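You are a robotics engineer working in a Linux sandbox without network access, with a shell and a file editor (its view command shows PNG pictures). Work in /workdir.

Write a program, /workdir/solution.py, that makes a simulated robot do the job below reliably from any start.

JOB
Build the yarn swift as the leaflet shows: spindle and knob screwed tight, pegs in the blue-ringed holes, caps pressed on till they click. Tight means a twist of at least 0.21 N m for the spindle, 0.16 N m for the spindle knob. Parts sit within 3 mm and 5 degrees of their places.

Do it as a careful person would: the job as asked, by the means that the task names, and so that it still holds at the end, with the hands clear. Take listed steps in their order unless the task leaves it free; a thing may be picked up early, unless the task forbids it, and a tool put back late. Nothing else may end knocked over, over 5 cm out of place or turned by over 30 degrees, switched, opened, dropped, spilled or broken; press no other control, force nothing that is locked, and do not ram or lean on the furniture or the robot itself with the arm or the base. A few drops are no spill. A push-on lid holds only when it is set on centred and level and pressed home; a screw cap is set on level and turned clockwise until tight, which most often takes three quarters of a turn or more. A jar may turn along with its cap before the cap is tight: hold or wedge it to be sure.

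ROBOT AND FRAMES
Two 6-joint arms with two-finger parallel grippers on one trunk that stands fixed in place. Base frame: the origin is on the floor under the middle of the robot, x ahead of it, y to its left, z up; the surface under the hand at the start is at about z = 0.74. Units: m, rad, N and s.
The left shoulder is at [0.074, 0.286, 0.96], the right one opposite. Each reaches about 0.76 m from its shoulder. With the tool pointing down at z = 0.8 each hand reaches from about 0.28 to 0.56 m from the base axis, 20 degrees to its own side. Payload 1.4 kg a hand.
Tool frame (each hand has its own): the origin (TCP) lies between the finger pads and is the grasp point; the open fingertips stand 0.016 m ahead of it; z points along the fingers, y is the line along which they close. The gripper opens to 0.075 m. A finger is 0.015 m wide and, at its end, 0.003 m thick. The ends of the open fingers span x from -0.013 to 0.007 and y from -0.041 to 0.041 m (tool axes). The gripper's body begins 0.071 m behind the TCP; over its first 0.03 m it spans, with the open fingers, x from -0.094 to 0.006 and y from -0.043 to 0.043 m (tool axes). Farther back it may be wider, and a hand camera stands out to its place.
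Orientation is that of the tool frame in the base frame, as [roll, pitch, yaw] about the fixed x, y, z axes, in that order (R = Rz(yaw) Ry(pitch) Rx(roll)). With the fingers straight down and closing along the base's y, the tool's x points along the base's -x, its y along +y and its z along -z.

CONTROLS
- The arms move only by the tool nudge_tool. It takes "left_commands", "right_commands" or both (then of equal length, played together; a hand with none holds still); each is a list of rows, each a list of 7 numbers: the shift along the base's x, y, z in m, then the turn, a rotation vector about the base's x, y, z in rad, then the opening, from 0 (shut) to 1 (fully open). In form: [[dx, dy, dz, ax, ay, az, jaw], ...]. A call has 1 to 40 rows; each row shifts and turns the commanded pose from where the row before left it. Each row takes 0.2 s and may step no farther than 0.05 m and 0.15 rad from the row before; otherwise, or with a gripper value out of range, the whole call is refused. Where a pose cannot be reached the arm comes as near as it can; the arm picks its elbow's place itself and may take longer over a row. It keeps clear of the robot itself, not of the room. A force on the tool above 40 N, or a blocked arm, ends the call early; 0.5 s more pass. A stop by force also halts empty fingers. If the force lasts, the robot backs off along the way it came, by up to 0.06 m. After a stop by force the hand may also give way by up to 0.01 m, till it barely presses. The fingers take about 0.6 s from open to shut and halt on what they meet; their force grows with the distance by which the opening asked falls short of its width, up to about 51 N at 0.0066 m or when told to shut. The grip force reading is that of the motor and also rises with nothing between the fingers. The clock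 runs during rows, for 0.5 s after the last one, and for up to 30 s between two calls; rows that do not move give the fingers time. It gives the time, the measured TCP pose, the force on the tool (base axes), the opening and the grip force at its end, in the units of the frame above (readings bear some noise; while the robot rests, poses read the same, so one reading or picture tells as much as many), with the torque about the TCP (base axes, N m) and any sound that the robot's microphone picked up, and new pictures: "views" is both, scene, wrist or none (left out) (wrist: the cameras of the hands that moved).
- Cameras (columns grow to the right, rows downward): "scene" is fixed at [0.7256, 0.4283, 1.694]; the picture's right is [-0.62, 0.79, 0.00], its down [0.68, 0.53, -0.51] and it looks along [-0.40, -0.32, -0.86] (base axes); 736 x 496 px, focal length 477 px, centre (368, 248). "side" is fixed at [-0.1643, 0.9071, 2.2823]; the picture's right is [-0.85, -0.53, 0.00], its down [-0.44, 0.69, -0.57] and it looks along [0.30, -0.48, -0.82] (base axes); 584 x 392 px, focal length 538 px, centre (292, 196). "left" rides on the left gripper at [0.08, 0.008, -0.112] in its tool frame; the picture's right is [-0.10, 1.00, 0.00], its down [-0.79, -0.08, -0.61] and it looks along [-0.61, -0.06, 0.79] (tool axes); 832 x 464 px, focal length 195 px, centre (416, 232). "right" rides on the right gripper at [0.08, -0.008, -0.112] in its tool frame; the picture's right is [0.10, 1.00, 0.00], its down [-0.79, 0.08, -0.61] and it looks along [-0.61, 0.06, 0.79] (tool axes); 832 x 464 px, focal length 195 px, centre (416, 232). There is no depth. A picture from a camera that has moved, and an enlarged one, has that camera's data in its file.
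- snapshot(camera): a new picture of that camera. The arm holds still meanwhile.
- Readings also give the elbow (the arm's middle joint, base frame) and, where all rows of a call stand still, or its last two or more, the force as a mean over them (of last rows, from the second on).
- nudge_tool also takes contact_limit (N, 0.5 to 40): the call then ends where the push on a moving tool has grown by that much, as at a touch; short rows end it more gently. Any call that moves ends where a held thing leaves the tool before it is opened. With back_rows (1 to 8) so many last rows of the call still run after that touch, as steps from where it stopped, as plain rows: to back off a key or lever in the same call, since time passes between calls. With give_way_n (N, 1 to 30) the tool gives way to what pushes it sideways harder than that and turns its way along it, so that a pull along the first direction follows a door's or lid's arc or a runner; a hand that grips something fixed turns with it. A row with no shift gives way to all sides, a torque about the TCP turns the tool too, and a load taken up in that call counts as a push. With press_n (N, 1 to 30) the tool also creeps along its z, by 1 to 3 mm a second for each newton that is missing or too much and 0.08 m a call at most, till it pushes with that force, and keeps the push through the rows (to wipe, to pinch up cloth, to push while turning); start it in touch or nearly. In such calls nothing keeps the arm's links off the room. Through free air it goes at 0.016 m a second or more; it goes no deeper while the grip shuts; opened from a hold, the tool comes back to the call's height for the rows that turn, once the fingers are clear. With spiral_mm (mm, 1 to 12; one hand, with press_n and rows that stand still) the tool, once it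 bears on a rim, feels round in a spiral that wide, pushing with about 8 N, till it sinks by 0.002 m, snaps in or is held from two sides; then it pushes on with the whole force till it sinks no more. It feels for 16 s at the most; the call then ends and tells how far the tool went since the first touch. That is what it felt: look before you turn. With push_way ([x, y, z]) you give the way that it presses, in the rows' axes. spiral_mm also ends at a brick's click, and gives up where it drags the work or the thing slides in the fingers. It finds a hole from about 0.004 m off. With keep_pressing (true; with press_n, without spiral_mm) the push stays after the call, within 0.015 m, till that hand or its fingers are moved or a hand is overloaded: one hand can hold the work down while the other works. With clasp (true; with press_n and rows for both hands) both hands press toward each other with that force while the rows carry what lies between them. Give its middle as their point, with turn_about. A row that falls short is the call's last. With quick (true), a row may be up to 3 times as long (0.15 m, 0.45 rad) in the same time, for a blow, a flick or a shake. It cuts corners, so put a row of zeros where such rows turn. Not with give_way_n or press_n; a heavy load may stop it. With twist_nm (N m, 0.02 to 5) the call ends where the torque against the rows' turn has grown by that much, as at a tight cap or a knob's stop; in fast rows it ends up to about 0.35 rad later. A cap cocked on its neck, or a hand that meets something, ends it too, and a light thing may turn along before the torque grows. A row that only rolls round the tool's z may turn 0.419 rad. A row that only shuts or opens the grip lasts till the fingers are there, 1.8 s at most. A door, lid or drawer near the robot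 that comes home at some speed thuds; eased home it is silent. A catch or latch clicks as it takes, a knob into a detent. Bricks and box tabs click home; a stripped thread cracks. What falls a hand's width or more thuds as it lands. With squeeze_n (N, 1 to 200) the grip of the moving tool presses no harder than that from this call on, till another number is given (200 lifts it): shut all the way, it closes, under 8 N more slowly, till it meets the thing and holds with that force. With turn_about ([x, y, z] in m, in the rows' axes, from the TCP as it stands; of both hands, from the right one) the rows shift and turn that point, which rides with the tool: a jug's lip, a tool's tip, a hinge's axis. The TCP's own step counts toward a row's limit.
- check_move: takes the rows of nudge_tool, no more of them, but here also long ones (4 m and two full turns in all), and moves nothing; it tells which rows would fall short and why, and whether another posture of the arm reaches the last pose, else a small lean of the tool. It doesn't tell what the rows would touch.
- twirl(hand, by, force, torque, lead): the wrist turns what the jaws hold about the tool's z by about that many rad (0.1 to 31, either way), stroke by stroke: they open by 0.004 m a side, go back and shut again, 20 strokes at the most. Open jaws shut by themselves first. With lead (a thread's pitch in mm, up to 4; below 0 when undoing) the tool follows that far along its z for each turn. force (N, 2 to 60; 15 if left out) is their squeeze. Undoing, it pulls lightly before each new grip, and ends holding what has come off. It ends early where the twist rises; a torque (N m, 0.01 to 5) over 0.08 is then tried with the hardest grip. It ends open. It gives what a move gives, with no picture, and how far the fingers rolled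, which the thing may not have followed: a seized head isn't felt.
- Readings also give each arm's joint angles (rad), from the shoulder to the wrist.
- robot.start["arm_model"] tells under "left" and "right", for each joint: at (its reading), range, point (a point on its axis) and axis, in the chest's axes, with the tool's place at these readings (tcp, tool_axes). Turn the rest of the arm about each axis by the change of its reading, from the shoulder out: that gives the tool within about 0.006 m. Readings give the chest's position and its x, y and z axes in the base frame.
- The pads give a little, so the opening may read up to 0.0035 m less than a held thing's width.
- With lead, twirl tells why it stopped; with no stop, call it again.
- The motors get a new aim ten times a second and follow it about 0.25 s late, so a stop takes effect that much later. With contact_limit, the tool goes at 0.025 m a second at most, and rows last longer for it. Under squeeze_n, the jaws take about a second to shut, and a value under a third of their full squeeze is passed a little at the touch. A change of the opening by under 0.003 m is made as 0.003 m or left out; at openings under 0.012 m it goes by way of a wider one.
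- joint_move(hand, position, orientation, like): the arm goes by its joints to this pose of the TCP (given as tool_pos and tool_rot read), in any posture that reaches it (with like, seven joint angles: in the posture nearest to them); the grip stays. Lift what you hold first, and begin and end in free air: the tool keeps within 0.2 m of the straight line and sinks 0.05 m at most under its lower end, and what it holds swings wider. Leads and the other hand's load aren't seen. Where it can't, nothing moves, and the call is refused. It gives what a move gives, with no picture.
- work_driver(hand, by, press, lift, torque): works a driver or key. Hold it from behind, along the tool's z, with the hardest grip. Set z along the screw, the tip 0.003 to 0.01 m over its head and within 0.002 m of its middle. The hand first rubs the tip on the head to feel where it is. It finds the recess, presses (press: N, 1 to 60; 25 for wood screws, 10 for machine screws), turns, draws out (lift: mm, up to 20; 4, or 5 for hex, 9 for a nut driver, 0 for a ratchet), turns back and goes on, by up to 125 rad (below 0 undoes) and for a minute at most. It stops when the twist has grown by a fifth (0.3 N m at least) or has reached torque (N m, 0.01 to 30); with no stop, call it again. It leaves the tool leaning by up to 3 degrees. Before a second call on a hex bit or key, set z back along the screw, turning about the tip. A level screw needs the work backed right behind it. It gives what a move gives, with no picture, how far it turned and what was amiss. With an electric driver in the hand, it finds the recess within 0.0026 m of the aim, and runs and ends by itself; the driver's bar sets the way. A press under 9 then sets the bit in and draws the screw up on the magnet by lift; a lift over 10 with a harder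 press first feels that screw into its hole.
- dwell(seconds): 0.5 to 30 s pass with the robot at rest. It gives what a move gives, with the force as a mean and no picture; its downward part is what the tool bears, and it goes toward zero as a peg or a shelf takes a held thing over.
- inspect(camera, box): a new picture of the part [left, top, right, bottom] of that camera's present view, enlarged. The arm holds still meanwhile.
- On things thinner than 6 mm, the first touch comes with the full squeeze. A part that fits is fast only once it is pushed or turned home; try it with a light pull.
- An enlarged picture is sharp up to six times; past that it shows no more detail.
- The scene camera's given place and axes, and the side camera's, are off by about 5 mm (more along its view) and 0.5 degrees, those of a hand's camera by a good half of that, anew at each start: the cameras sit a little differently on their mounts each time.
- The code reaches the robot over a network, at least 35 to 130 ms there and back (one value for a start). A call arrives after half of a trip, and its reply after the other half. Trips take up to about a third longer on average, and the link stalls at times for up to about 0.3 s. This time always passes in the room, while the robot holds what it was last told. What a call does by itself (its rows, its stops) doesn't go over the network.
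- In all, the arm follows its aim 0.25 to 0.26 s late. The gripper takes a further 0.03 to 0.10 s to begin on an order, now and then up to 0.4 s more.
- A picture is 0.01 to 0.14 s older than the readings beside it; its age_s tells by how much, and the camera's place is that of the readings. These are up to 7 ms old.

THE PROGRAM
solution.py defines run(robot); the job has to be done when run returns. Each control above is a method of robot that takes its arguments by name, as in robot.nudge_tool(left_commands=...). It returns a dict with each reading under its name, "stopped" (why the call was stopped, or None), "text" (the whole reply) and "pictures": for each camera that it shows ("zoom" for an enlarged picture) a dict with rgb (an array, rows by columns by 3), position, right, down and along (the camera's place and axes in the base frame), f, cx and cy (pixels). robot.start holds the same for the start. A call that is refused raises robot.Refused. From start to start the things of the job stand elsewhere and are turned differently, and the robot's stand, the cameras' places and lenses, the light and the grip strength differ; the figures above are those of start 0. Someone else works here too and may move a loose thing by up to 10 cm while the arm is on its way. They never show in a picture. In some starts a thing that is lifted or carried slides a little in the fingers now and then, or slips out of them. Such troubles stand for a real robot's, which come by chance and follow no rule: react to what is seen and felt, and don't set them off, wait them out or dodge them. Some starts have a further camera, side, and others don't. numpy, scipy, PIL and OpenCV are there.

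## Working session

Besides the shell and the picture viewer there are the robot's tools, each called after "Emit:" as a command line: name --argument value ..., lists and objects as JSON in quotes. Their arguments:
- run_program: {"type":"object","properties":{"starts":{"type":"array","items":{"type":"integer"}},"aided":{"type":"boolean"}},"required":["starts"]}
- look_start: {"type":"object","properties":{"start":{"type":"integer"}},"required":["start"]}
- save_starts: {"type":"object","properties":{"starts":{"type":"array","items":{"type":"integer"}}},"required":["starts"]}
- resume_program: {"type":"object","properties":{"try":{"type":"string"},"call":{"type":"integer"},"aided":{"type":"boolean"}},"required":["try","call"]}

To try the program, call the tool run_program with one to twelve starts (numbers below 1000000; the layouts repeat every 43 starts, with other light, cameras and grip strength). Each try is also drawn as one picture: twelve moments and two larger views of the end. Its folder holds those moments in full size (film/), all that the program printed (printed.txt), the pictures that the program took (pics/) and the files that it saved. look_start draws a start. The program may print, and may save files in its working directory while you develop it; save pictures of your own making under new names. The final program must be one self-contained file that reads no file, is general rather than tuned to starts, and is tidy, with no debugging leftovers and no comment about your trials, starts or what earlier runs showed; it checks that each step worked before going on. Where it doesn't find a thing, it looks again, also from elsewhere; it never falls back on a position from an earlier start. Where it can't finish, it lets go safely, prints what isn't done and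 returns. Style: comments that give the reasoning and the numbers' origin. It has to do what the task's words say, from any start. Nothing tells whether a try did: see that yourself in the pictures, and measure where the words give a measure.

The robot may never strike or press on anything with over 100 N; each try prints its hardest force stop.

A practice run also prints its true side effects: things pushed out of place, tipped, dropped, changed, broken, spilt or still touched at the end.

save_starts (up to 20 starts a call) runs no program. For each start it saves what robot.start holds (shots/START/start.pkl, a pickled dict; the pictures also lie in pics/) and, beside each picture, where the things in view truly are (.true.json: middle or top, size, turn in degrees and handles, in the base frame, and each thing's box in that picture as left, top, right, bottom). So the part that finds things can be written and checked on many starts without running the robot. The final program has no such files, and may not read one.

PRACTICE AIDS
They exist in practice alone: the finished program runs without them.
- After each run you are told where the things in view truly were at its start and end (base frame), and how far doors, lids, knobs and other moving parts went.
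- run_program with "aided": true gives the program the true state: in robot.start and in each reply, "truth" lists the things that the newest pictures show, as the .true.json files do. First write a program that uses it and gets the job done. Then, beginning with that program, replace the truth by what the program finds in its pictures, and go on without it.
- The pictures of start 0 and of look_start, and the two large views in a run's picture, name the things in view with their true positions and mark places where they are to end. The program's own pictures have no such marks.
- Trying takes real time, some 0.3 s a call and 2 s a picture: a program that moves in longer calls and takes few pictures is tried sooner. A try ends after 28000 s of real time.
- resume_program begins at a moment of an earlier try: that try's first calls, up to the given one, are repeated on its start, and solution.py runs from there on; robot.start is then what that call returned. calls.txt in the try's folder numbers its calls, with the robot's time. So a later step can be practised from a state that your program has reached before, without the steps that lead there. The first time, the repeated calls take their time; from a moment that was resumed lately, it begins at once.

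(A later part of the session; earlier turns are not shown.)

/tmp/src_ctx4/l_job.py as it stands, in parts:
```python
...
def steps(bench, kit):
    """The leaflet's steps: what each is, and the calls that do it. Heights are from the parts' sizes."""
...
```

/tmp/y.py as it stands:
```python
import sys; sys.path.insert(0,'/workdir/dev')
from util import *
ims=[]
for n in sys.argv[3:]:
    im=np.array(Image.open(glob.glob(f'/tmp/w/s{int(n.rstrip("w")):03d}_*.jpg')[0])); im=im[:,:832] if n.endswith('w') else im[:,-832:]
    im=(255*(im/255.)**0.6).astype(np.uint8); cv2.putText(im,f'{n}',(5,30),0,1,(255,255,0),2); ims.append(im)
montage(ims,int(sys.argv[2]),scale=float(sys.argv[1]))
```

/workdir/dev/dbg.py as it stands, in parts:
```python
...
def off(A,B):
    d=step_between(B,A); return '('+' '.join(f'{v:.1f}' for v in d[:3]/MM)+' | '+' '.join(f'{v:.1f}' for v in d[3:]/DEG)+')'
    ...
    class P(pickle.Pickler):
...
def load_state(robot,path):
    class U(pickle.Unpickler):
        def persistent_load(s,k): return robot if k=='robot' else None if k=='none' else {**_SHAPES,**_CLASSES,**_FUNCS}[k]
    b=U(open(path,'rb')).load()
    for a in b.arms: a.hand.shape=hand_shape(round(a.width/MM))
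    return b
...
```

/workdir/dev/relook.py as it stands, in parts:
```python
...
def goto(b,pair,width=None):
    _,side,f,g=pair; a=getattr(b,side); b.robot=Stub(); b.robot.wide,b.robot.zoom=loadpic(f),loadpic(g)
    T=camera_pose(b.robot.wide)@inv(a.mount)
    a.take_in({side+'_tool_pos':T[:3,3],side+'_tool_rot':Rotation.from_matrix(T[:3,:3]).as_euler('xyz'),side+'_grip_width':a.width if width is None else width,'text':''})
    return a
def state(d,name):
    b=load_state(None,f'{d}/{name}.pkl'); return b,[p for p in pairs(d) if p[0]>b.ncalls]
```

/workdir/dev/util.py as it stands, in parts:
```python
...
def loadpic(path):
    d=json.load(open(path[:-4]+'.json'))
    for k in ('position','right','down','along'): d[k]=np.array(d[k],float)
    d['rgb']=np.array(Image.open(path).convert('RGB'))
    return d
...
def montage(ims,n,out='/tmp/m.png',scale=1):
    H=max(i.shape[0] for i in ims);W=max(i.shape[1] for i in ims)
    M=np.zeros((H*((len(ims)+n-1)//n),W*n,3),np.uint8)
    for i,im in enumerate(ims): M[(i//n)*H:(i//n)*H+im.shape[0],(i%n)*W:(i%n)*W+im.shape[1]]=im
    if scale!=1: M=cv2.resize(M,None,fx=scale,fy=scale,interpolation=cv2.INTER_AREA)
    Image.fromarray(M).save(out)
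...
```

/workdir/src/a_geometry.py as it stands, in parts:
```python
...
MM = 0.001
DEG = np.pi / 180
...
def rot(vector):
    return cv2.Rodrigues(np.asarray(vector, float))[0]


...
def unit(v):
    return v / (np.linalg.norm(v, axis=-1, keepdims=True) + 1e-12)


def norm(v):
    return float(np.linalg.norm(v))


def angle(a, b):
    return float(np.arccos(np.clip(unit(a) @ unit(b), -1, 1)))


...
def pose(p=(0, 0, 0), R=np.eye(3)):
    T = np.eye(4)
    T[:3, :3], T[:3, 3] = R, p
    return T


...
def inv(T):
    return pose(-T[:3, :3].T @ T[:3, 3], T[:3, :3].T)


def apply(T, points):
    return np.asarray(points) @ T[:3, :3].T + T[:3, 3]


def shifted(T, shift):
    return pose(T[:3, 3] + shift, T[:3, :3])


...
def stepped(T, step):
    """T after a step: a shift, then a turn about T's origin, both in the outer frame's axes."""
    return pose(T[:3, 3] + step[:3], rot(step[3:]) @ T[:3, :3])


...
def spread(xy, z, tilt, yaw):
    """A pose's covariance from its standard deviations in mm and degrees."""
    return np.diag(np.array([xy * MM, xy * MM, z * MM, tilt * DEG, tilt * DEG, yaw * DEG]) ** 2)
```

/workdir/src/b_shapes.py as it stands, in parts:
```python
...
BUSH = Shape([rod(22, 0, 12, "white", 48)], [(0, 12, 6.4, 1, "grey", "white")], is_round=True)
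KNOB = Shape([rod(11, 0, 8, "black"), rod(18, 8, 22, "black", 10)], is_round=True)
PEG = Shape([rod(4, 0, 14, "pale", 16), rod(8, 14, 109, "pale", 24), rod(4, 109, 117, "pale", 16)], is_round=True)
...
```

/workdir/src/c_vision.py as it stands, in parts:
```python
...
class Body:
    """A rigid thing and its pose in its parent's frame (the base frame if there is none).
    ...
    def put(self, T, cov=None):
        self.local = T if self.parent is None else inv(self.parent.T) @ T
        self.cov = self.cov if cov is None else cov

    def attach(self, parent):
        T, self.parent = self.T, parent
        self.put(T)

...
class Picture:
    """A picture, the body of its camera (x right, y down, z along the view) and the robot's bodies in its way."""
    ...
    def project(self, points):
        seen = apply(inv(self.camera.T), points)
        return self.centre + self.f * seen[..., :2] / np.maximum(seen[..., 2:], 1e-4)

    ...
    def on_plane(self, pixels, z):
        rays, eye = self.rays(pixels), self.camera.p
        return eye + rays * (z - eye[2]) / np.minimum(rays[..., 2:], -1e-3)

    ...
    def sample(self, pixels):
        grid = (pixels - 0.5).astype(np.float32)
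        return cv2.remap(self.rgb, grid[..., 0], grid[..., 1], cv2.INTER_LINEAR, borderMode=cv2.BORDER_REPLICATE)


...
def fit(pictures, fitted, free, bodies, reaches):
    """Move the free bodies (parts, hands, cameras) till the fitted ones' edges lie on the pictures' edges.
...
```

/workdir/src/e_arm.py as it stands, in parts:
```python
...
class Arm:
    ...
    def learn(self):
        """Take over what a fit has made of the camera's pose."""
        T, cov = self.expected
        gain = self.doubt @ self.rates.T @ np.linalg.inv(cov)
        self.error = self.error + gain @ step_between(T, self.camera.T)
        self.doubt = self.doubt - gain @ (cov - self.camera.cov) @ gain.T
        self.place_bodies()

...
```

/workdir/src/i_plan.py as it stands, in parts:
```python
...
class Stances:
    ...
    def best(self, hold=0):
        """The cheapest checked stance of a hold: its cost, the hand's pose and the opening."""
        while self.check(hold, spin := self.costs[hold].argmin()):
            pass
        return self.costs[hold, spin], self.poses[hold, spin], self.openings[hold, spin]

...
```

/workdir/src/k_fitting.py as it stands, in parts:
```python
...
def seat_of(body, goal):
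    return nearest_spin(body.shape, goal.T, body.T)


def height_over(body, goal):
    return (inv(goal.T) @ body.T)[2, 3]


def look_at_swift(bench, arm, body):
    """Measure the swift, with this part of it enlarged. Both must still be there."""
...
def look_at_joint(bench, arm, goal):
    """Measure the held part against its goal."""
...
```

View /tmp/m.png

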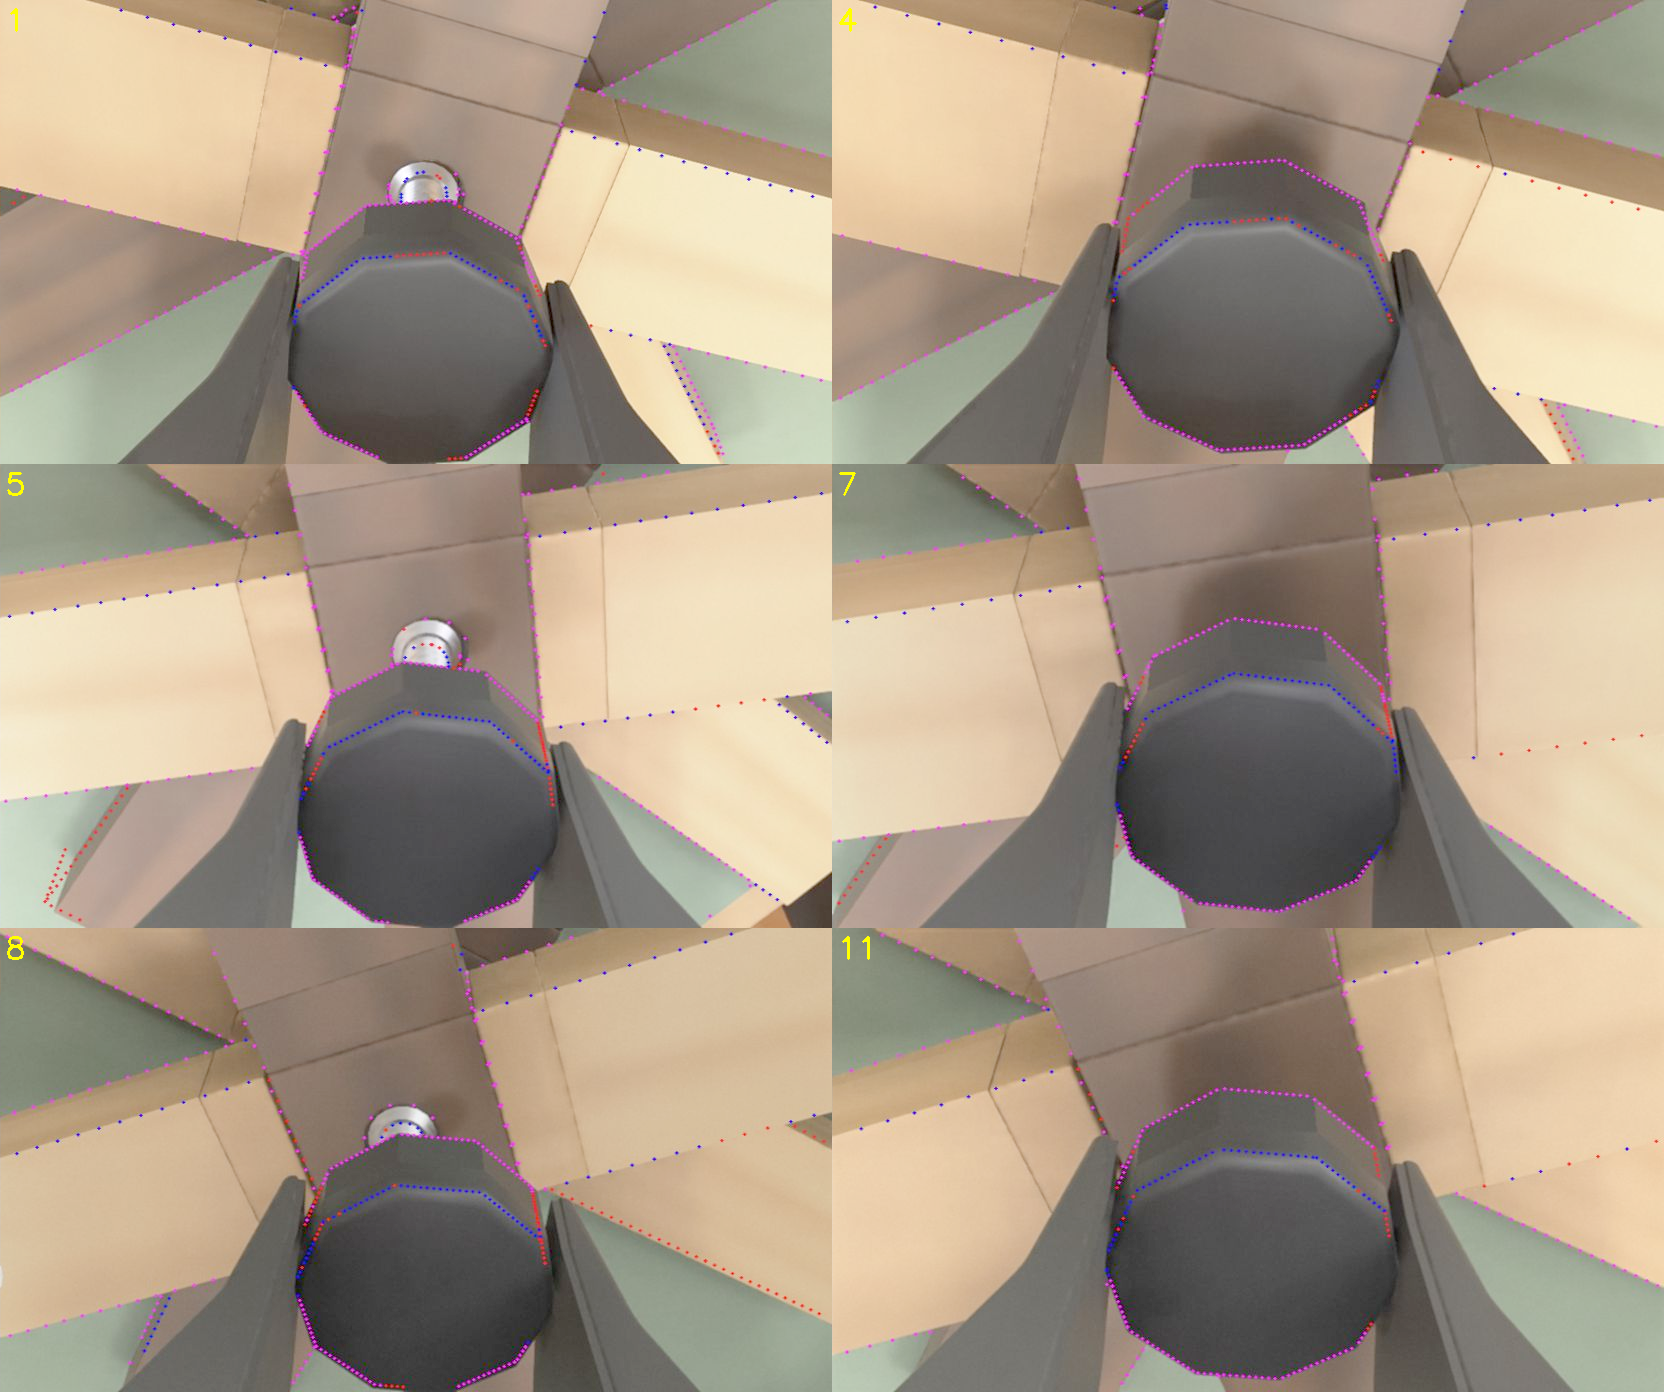

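```bash
cd /workdir; cat > /tmp/a.py <<'E'
exec(open('/workdir/dev/relook.py').read())
ims=[]
for s,idx in ((1,(0,1,2)),(6,(0,1,2)),(7,(0,1,2,3,4,5,6,7)),(8,(0,1,2,3,4,5,6))):
    d=f'/workdir/runs/026_start{s}'
    b,ps=state(d,'step6_0')
    for i in idx:
        im=loadpic(ps[i][3])['rgb']; im=(255*(im/255.)**0.55).astype(np.uint8)[:,150:-150].copy(); cv2.putText(im,f'{s}:{i}',(5,30),0,1,(255,255,0),2); ims.append(im)
montage(ims,6,scale=.6)
E
OMP_NUM_THREADS=1 python /tmp/a.py
```

```text
(no output)
```

View /tmp/m.png

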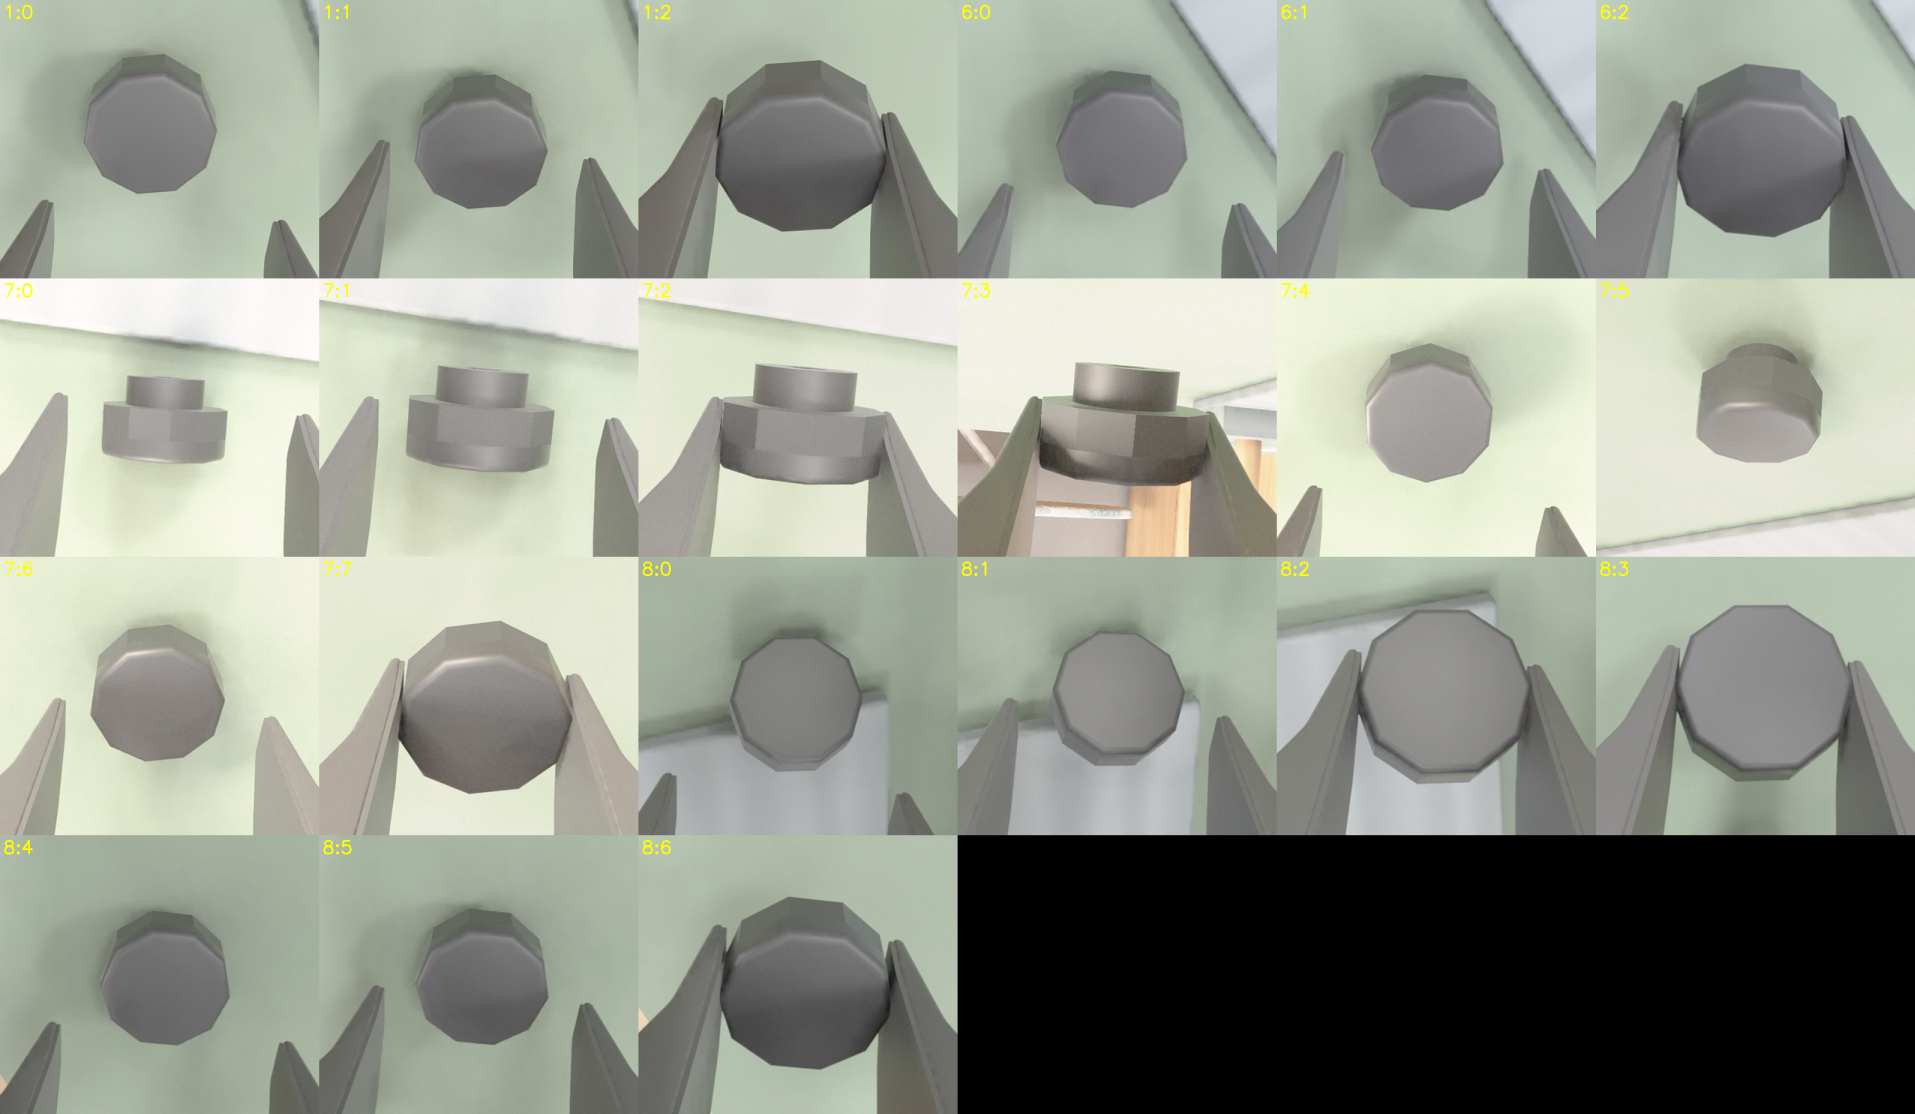

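```bash
cd /workdir; cat > /tmp/a.py <<'E'
exec(open('/workdir/dev/relook.py').read())
from scipy.optimize import least_squares
data=[]
def verts(prof,n): 
    a=np.arange(n)*2*np.pi/n
    return np.array([(r*np.cos(t),r*np.sin(t),z) for r,z in prof for t in a])*MM
def sd(pts,poly):
    h=ConvexHull(poly); return (pts@h.equations[:,:2].T+h.equations[:,2]).max(1)
def resid(pic,pts,T,par):
    rb,z0,z1,r2,z2,r3=par
    A=pic.project(apply(T,verts([(18,z0),(18,z1),(r2,z2),(r3,22)],10))); B=pic.project(apply(T,verts([(rb,0),(rb,z0)],32)))
    return np.minimum(sd(pts,A),sd(pts,B))*norm(T[:3,3]-pic.camera.p)/pic.f/MM
par0=np.array([11,8,17,17.5,21,16.5]); ims=[]
for s,idx in ((1,(0,1)),(6,(0,1)),(7,(0,1,4,5,6)),(8,(4,5))):
    d=f'/workdir/runs/026_start{s}'
    b,ps=state(d,'step6_0')
    for i in idx:
        dd=loadpic(ps[i][3]); a=goto(b,ps[i]); pic=Picture(dd,Body('c',T=a.camera.T),[])
        fit([Picture(b.robot.wide,a.camera,[])],[t for t in b.things if t.name!='knob'],[a.camera],b.things,(10,5,2.5,1.2)); pic.camera.put(a.camera.T); a.learn()
        g=cv2.GaussianBlur(pic.rgb,(0,0),0.8); gr=(g[...,1]-g[...,0]+g[...,1]-g[...,2])/2; L=g[...,1]
        m=((L<0.72*np.median(L))&(gr/L<0.05)).astype(np.uint8); m=cv2.morphologyEx(m,cv2.MORPH_OPEN,np.ones((3,3))); m=cv2.morphologyEx(m,cv2.MORPH_CLOSE,np.ones((7,7)))
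        cs=cv2.findContours(m,cv2.RETR_EXTERNAL,cv2.CHAIN_APPROX_NONE)[0]
        c=min([c for c in cs if len(c)>300],key=lambda c:norm(c.mean(0)[0]-[416,232]))[:,0].astype(float)+0.5
        t=np.roll(c,-4,0)-np.roll(c,4,0); n=unit(t[:,::-1]*[1,-1]); c,n=c[::5],n[::5]
        o=np.arange(-5,5.01,.25); v=pic.sample(c[:,None]+o[None,:,None]*n[:,None])[...,1]
        v=cv2.GaussianBlur(v,(7,1),0); gd=np.abs(v[:,4:]-v[:,:-4]); w=(gd-0.6*gd.max(1,keepdims=True)).clip(0); pts=c+n*((w*o[2:-2]).sum(1)/w.sum(1))[:,None]
        mid=pic.on_plane(pts.mean(0),0.753); best=None
        for tilt in ((86,) if (s,i) in((7,0),(7,1)) else (0,)):
          for yaw in (range(0,360,30) if tilt else (0,)):
            for spin in (0,12,24):
                R=rot(Z*yaw*DEG)@rot(Y*tilt*DEG)@rot(Z*spin*DEG); T0=pose(mid-R@[0,0,.013],R)
                r=least_squares(lambda x:resid(pic,pts,stepped(T0,x*[MM,MM,MM,DEG,DEG,DEG]),par0),np.zeros(6),loss='soft_l1',f_scale=.1,max_nfev=25)
                if best is None or r.cost<best[0]: best=r.cost,stepped(T0,r.x*[MM,MM,MM,DEG,DEG,DEG])
        data.append((s,i,pic,pts,best[1],tilt)); print(s,i,best[0],best[1][:3,3],angle(best[1][:3,2],Z)/DEG)
def allres(x):
    out=[]
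    for k,(s,i,pic,pts,T,tilt) in enumerate(data):
        T=stepped(T,x[6+6*k:12+6*k]*[MM,MM,MM,DEG,DEG,DEG]); out.append(resid(pic,pts,T,x[:6]))
        if not tilt: out.append(T[:2,2]/DEG*0.5)
    return np.concatenate(out)
r=least_squares(allres,np.r_[par0,np.zeros(6*len(data))],loss='soft_l1',f_scale=.08,max_nfev=30)
print(r.x[:6],np.median(np.abs(r.fun)))
for k,(s,i,pic,pts,T,tilt) in enumerate(data):
    T=stepped(T,r.x[6+6*k:12+6*k]*[MM,MM,MM,DEG,DEG,DEG]); print(s,i,(T[2,3]-.74)*1000,angle(T[:3,2],Z)/DEG,np.median(np.abs(resid(pic,pts,T,r.x[:6]))))
E
OMP_NUM_THREADS=1 python /tmp/a.py
```

```text
1 0 4.380897871478487 [ 0.36 -0.45  0.74] 21.84367433133507
1 1 6.023516514307642 [ 0.36 -0.45  0.73] 19.19506803033795
6 0 5.262127904105716 [ 0.38 -0.43  0.74] 20.461117021079765
6 1 5.364902929910313 [ 0.38 -0.43  0.74] 24.27149856461326
7 0 7.782085112411102 [ 0.34 -0.4   0.74] 76.31889230881414
7 1 9.527648557119672 [ 0.34 -0.4   0.74] 93.36298074501109
7 4 3.3990264293574683 [ 0.31 -0.5   0.73] 21.445860494887057
7 5 13.418887781081533 [ 0.31 -0.5   0.74] 3.4330437430781195
7 6 5.6477906363756825 [ 0.31 -0.5   0.74] 23.605521407651768
8 4 4.634099334561393 [ 0.34 -0.42  0.73] 20.764576818377247
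8 5 5.549889511304533 [ 0.34 -0.42  0.74] 25.392233477594107
[ 9.98 10.71 10.98 17.51 16.7  13.11] 0.20914895895465838
1 0 5.73406303837376 11.976905864138972 0.09897091272594233
1 1 3.174252080039297 11.327779380541097 0.22574132075391093
6 0 6.583390714445803 11.168036634537595 0.1561201368369189
6 1 6.120304805119492 11.244942543402 0.12957907259772775
7 0 8.657270034404974 75.97047300496563 0.46222721400836175
7 1 15.205282128871511 92.83198852266581 0.34301546651120435
7 4 1.7498495328804875 8.004613021136464 0.13126045537658956
7 5 4.113027485369236 4.023503837986699 0.8130738120546399
7 6 6.571820164786746 13.46373304274452 0.19961703288699797
8 4 4.839948311944342 12.495752221998732 0.13105353806502656
8 5 3.380410019765412 11.67276498022119 0.18045477241442545
```

```bash
cd /workdir; cat >> /tmp/a.py <<'E'
pickle.dump([(s,i,pic.rgb,pic.f,pic.centre,pic.camera.T,pts,T,tilt) for s,i,pic,pts,T,tilt in data],open('/tmp/kd.pkl','wb'))
for k,(s,i,pic,pts,T,tilt) in enumerate(data):
    im=(255*(pic.rgb.clip(0,255)/255.)**0.55).astype(np.uint8)
    for p in pts: cv2.circle(im,tuple(np.round((p-.5)*16).astype(int)),16,(255,0,0),-1,cv2.LINE_AA,4)
    ims.append(im[60:400,240:600])
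montage(ims,4,scale=1.2)
E
OMP_NUM_THREADS=1 python /tmp/a.py >/dev/null
```

```text
(no output)
```

View /tmp/m.png

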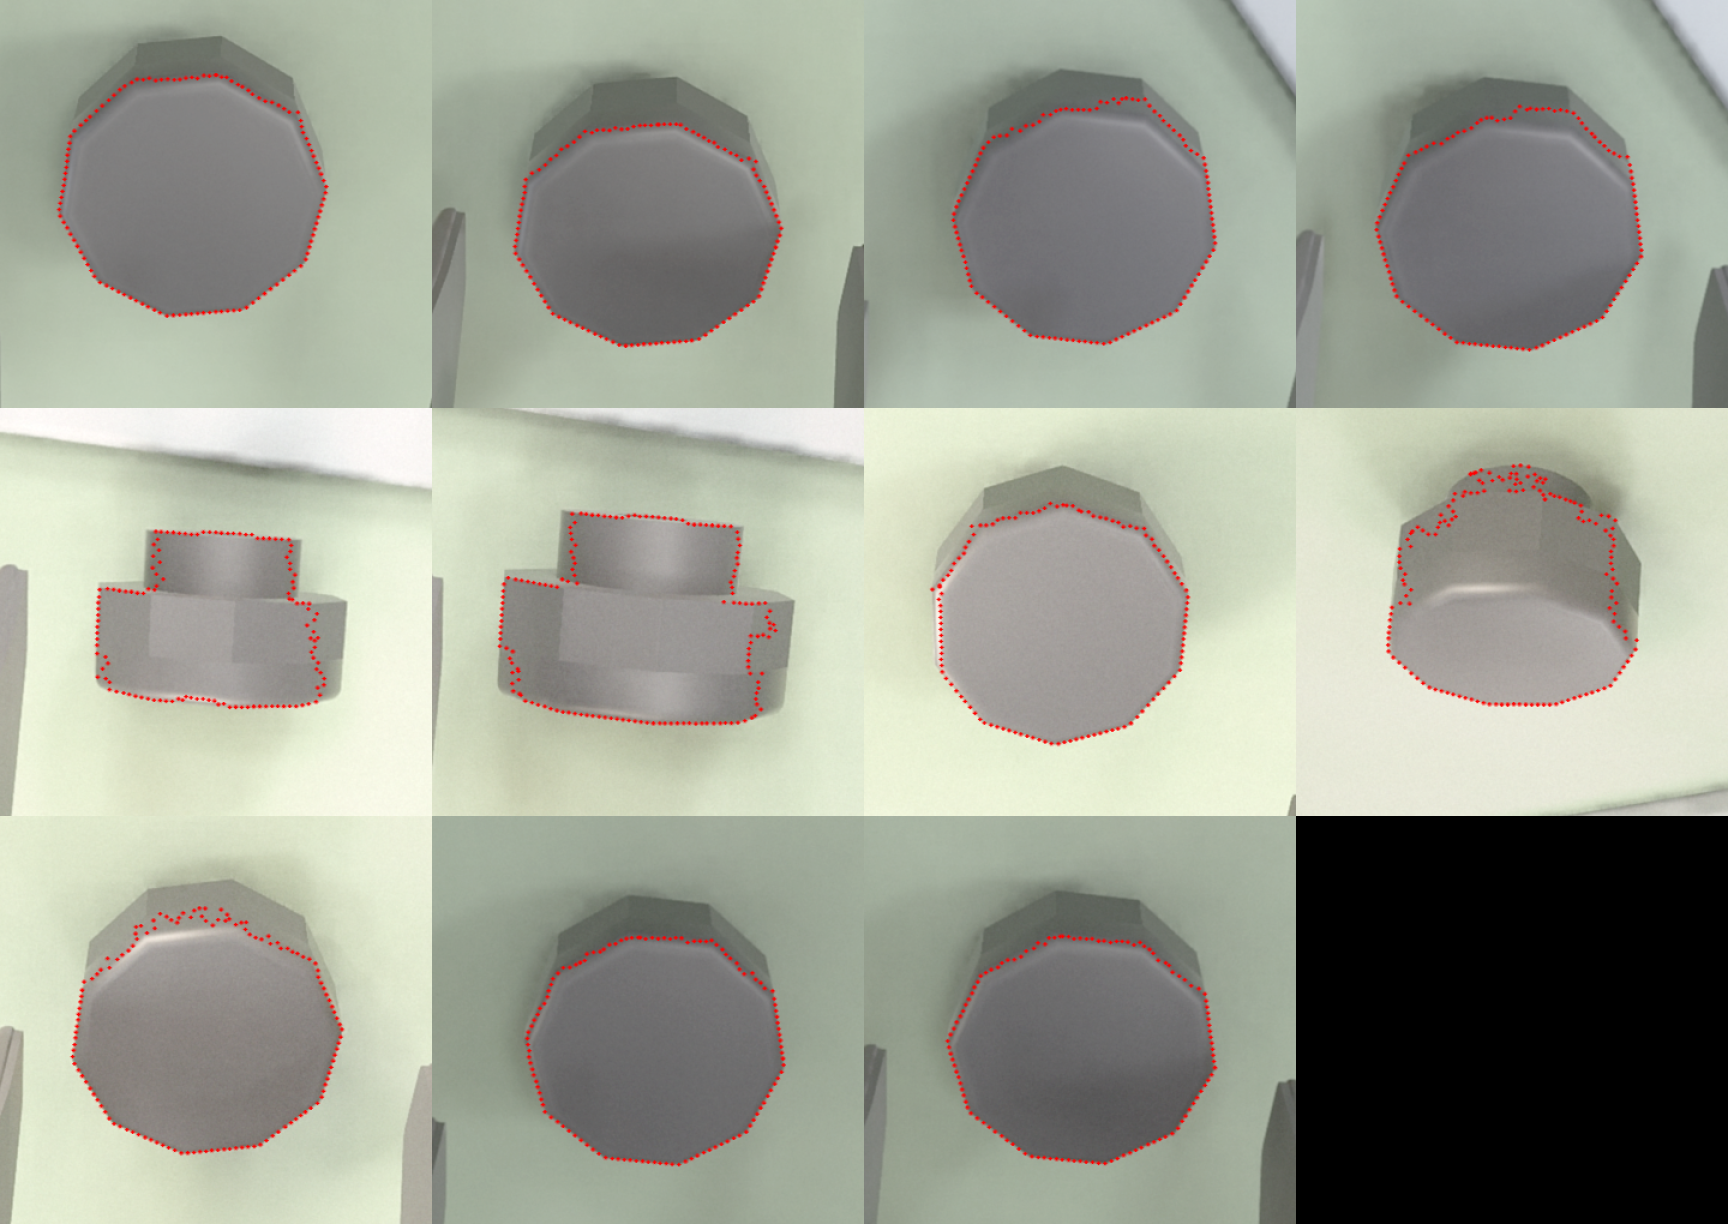

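```bash
cd /workdir; cat > /tmp/a.py <<'E'
exec(open('/workdir/dev/relook.py').read())
from scipy.optimize import least_squares
def verts(prof,n): 
    a=np.arange(n)*2*np.pi/n
    return np.array([(r*np.cos(t),r*np.sin(t),z) for r,z in prof for t in a])*MM
def sd(pts,poly):
    h=ConvexHull(poly); return (pts@h.equations[:,:2].T+h.equations[:,2]).max(1)
def polys(pic,T,par):
    rb,z0,z1,r2,z2,r3=par
    return pic.project(apply(T,verts([(18,z0),(18,z1),(r2,z2),(r3,22)],10))),pic.project(apply(T,verts([(rb,0),(rb,z0)],32)))
def resid(pic,pts,T,par):
    A,B=polys(pic,T,par)
    return np.minimum(sd(pts,A),sd(pts,B))*norm(T[:3,3]-pic.camera.p)/pic.f/MM
def search(pic,T,par,reach):
    A,B=polys(pic,T,par); P=[];N=[]
    for a,o in ((A,B),(B,A)):
        v=a[ConvexHull(a).vertices]
        for p,q in zip(v,np.roll(v,-1,0)):
            for t in np.arange(2,norm(q-p)-1,4):
                x=p+unit(q-p)*t
                if sd(x[None],o)[0]>3: P.append(x); N.append(unit(q-p)[::-1]*[1,-1])
    c,n=np.array(P),np.array(N); o=np.arange(-reach,reach+.01,.25)
    v=np.log(np.mean([pic.sample(c[:,None]+o[None,:,None]*n[:,None]+k*n[:,None,::-1]*[1,-1])[...,1] for k in(-1,0,1)],0)+10)
    gd=(v[:,6:]-v[:,:-6]).clip(0); w=(gd-0.7*gd.max(1,keepdims=True)).clip(0)+1e-9
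    ok=gd.max(1)>0.08
    return (c+n*((w*o[3:-3]).sum(1)/w.sum(1))[:,None])[ok]
par=np.array([11,8,17,17.5,21,16.5]); ims=[]; data=[]
for s,i,rgb,f,c,CT,pts,T,tilt in pickle.load(open('/tmp/kd.pkl','rb')):
    pic=Picture(dict(rgb=rgb,f=f,cx=c[0],cy=c[1]),Body('c',T=CT),[])
    b=load_state(None,f'/workdir/runs/026_start{s}/step6_0.pkl'); others=[t for t in b.things if t.name!='knob']
    mid=pic.on_plane(pts.mean(0),0.757)
    if tilt: T0=b.kit.knob.T; T0=pose(mid-T0[:3,:3]@[0,0,.012],T0[:3,:3])
    else: T0=pose([*mid[:2],.74])
    tr=Body('t',KNOB,T0,cov=spread(5,1,5 if tilt else .1,5)); print(s,i,fit([pic],[tr],[tr],others+[tr],(6,4,2,1))[tr],tr.p,angle(tr.axis,Z)/DEG)
    data.append([s,i,pic,None,tr.T,tilt])
def allres(x):
    out=[]
    for k,(s,i,pic,pts,T,tilt) in enumerate(data):
        T=stepped(T,x[6+6*k:12+6*k]*[MM,MM,MM,DEG,DEG,DEG]); out.append(resid(pic,pts,T,x[:6]))
        if not tilt: out.append(np.tile(T[:2,2]/DEG*0.1,30))
    return np.concatenate(out)
for reach in (9,6,4):
    for d in data: d[3]=search(d[2],d[4],par,reach)
    r=least_squares(allres,np.r_[par,np.zeros(6*len(data))],loss='soft_l1',f_scale=.08,max_nfev=15)
    par=r.x[:6]; print(par,np.median(np.abs(r.fun)))
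    for k,d in enumerate(data): d[4]=stepped(d[4],r.x[6+6*k:12+6*k]*[MM,MM,MM,DEG,DEG,DEG])
for s,i,pic,pts,T,tilt in data:
    print(s,i,(T[2,3]-.74)*1000,angle(T[:3,2],Z)/DEG,np.median(np.abs(resid(pic,pts,T,par))))
E
OMP_NUM_THREADS=1 python /tmp/a.py
```

```text
1 0 (np.float64(0.9585798816568047), 169) [ 0.36 -0.45  0.74] 0.003070744542557416
1 1 (np.float64(0.9644970414201184), 169) [ 0.36 -0.45  0.74] 0.0036444949950208026
6 0 (np.float64(0.7380952380952381), 168) [ 0.38 -0.43  0.74] 0.0019467222399826456
6 1 (np.float64(0.8402366863905325), 169) [ 0.38 -0.43  0.74] 0.0028276690582754492
7 0 (np.float64(0.963302752293578), 218) [ 0.34 -0.4   0.76] 86.13523919818657
7 1 (np.float64(0.9128440366972477), 218) [ 0.34 -0.4   0.76] 85.5977819120299
7 4 (np.float64(0.9702380952380952), 168) [ 0.31 -0.5   0.74] 0.002026777896626552
7 5 (np.float64(0.7653631284916201), 179) [ 0.31 -0.5   0.74] 0.002098374326607761
7 6 (np.float64(0.9395604395604396), 182) [ 0.31 -0.5   0.74] 0.003620198697234379
8 4 (np.float64(0.8647058823529412), 170) [ 0.34 -0.42  0.74] 0.0028159743228666654
8 5 (np.float64(0.8647058823529412), 170) [ 0.34 -0.42  0.74] 0.003629901067003075
[10.92  8.08 16.98 17.97 21.31 16.9 ] 0.026774214223362753
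[10.92  8.12 16.84 17.94 21.28 16.82] 0.025265653583454915
[10.9   8.24 16.31 17.89 21.17 16.63] 0.02135690000448278
1 0 -0.4368601323823107 0.10419801643250003 0.023000741601953645
1 1 -0.49148874552129573 0.15870284880171717 0.024437896585377025
6 0 -1.1330596391104786 0.06957231780253421 0.026069952401677574
6 1 -0.9100620563832207 0.12126697095410634 0.029003284386456562
7 0 17.02529347686621 86.44405520763635 0.10792344226818468
7 1 17.578964204654657 86.98122072484354 0.06312828743027059
7 4 -0.5862825089206769 0.08332368972589449 0.022267025646807218
7 5 0.38795112346923233 0.4832861389290874 0.05485486110706429
7 6 0.35669788269976355 0.1227010550211879 0.024843276213600746
8 4 -0.6168560499083542 0.17813618825904973 0.028691643169354516
8 5 -0.7464243990149555 0.2236446026008792 0.030593672882190285
```

```bash
cd /workdir; sed -i 's/KNOB = Shape(\[rod(11, 0, 8, "black"), rod(18, 8, 22, "black", 10)\]/KNOB = Shape([rod(11, 0, 8, "black"), lathe([(17.9, 8), (17.9, 21.2), (16.7, 22)], "black", 10)]/' src/b_shapes.py
cat > /tmp/a.py <<'E'
exec(open('/workdir/dev/relook.py').read())
os.chdir('/tmp/w')
for s in (1,6,8,7):
    d=f'/workdir/runs/026_start{s}'
    b,ps=state(d,'step6_0'); k=b.kit.knob; goal=b.steps[6].goal
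    hv=min(int(f.split('hover')[1][:-4]) for f in glob.glob(d+'/hover*') if int(f.split('hover')[1][:-4])>b.ncalls)
    post=[p for p in ps if p[0]>hv][:12]
    print('\nSTART',s)
    b,_=state(d,f'hover{hv}'); k=b.kit.knob; goal=b.steps[6].goal
    for p in post[:2] if s==7 else post:
        a=goto(b,p,None if b.right.held else 0.048)
        if a.held:
            look_at_joint(b,a,goal); print('|',apply(inv(a.hand.T),k.p)*1000, off(k.T,seat_of(k,goal)))
            if height_over(k,goal)<10*MM: 
                k.attach(goal.target); a.held=None
                if s==1: break
        else:
            k.put(shifted(goal.T, Z * np.clip(height_over(k, goal), 0, goal.catch))); k.play = spread(0.1, 1.5, 0.1, 1)
            try: look_at_swift(b,a,k)
            except Lost: print('LOST')
            print(off(k.T,seat_of(k,goal)), 'hand',(a.hand.p-goal.T[:3,3])*1000)
E
rm -f /tmp/w/*; OMP_NUM_THREADS=1 python /tmp/a.py
```

```text
START 1
[1] knob 0.89/134 in hand (-0.0 -0.1 -0.8 | 0.5 -4.1 5.6) | [-2.18 -0.06 24.68] (-0.7 -1.0 29.1 | 0.4 1.3 0.0)
[2] knob 0.90/146 in hand (-0.0 0.0 -0.1 | -0.1 0.0 0.2) | [-2.14 -0.04 24.53] (2.1 -1.0 19.8 | 0.1 0.7 -0.0)
[3] knob 0.92/143 in hand (0.0 -0.1 -0.4 | 0.3 0.7 -0.6) | [-1.83 -0.02 24.22] (-1.4 -0.6 18.9 | -0.4 1.9 -0.0)
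[4] knob 0.82/144 in hand (0.1 -0.0 -0.3 | 0.3 0.3 -0.1) | [-1.6   0.06 23.96] (-1.2 0.2 9.3 | -0.5 2.7 -0.0)

START 6
[5] knob 0.88/149 pale foot 0.65/123 in hand (0.6 -0.1 -0.0 | -1.0 5.1 -6.4) | [-3.1   0.61 24.02] (2.4 -1.2 30.0 | 1.1 0.8 -0.0)
[6] knob 0.93/151 pale foot 0.66/112 in hand (0.6 0.1 -0.4 | 0.1 -0.6 0.7) | [-2.79  0.52 23.58] (-0.1 -2.4 16.8 | 1.8 1.3 0.0)
[7] knob 0.95/148 pale foot 0.66/113 in hand (0.5 0.3 -1.5 | 0.0 0.3 -0.4) | [-2.02  0.41 22.21] (0.6 -0.8 5.9 | 0.7 0.5 0.0)
[8] pale foot 0.62/85 (0.0 -0.1 3.9 | 0.0 0.0 0.0) hand [ 1.92 -2.17 26.57]
[9] knob 0.55/232 (-0.0 0.0 6.6 | 0.0 0.0 0.0) hand [-0.25  0.1  27.42]
[10] knob 0.49/253 [11] knob 0.47/234 (-0.0 0.0 7.0 | 0.0 0.0 -0.0) hand [ 0.39 -0.44 26.36]
[12] knob 0.42/233 [13] knob 0.42/233 (-0.0 -0.0 6.8 | 0.0 0.0 0.0) hand [ 1.34  0.31 28.52]
[14] knob 0.38/233 [15] knob 0.37/233 (-0.0 -0.0 6.4 | 0.0 0.0 -0.0) hand [ 0.48 -0.69 27.56]
[16] knob 0.48/251 [17] knob 0.47/251 (-0.0 -0.0 6.2 | 0.0 0.0 -0.0) hand [ 1.27 -2.23 29.42]
[18] knob 0.42/245 [19] knob 0.44/250 (0.0 -0.0 5.7 | -0.0 0.0 -0.0) hand [ 0.12 -0.05 29.86]

START 8
[20] knob 0.86/141 in hand (0.9 0.1 -0.2 | -1.3 -5.1 6.3) | [-4.4   0.9  24.12] (-0.9 -4.1 27.7 | 0.4 0.8 -0.0)
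[21] knob 0.85/151 in hand (0.9 0.1 -0.5 | 0.2 -1.2 1.7) | [-4.11  0.86 23.56] (1.2 -0.1 18.8 | 1.8 0.8 0.0)
[22] knob 0.88/152 in hand (0.9 0.3 -0.8 | -0.4 -0.2 0.2) | [-3.8   0.83 22.62] (-1.1 0.4 13.7 | 2.2 1.7 -0.0)
[23] knob 0.94/145 in hand (0.9 -0.4 -0.9 | 2.4 1.5 -1.5) | [-2.88  0.83 22.05] (-0.9 0.3 6.1 | -0.2 0.3 -0.0)
[24]  (-0.1 -0.0 6.8 | -0.0 -0.0 0.0) hand [ 1.85 -2.18 27.78]
[25]  (-0.0 -0.1 5.9 | 0.0 0.0 0.0) hand [-1.29  0.87 30.08]
[26]  (0.0 -0.0 5.7 | 0.0 0.0 0.0) hand [-1.01 -2.73 26.81]
[27]  (0.0 -0.1 5.5 | 0.0 0.0 0.0) hand [-1.28  0.14 26.16]
[28]  (0.0 -0.0 5.4 | 0.0 0.0 0.0) hand [-1.77 -2.3  25.48]
[29]  (0.0 -0.0 5.4 | 0.0 0.0 0.0) hand [-1.66 -0.54 25.16]
[30]  (0.0 -0.0 5.2 | 0.0 0.0 0.0) hand [-1.81  0.36 24.96]
[31]  (0.0 -0.0 5.0 | 0.0 0.0 0.0) hand [-0.46 -0.08 28.5 ]

START 7
[32] knob 0.71/157 in hand (0.6 -0.5 -2.7 | 3.5 -1.1 2.0) | [-0.32  0.49 22.22] (-1.1 -3.2 28.6 | -3.6 -0.8 -0.0)
[33] knob 0.88/167 in hand (0.6 0.1 -0.3 | 0.4 -0.5 0.7) | [-0.17  0.63 21.99] (-0.3 -1.9 74.7 | -3.9 -0.5 -0.0)
```

```bash
cd /workdir; python /tmp/y.py 0.8 3 8 9 11 15 19 25 3 4 32
```

```text
(no output)
```

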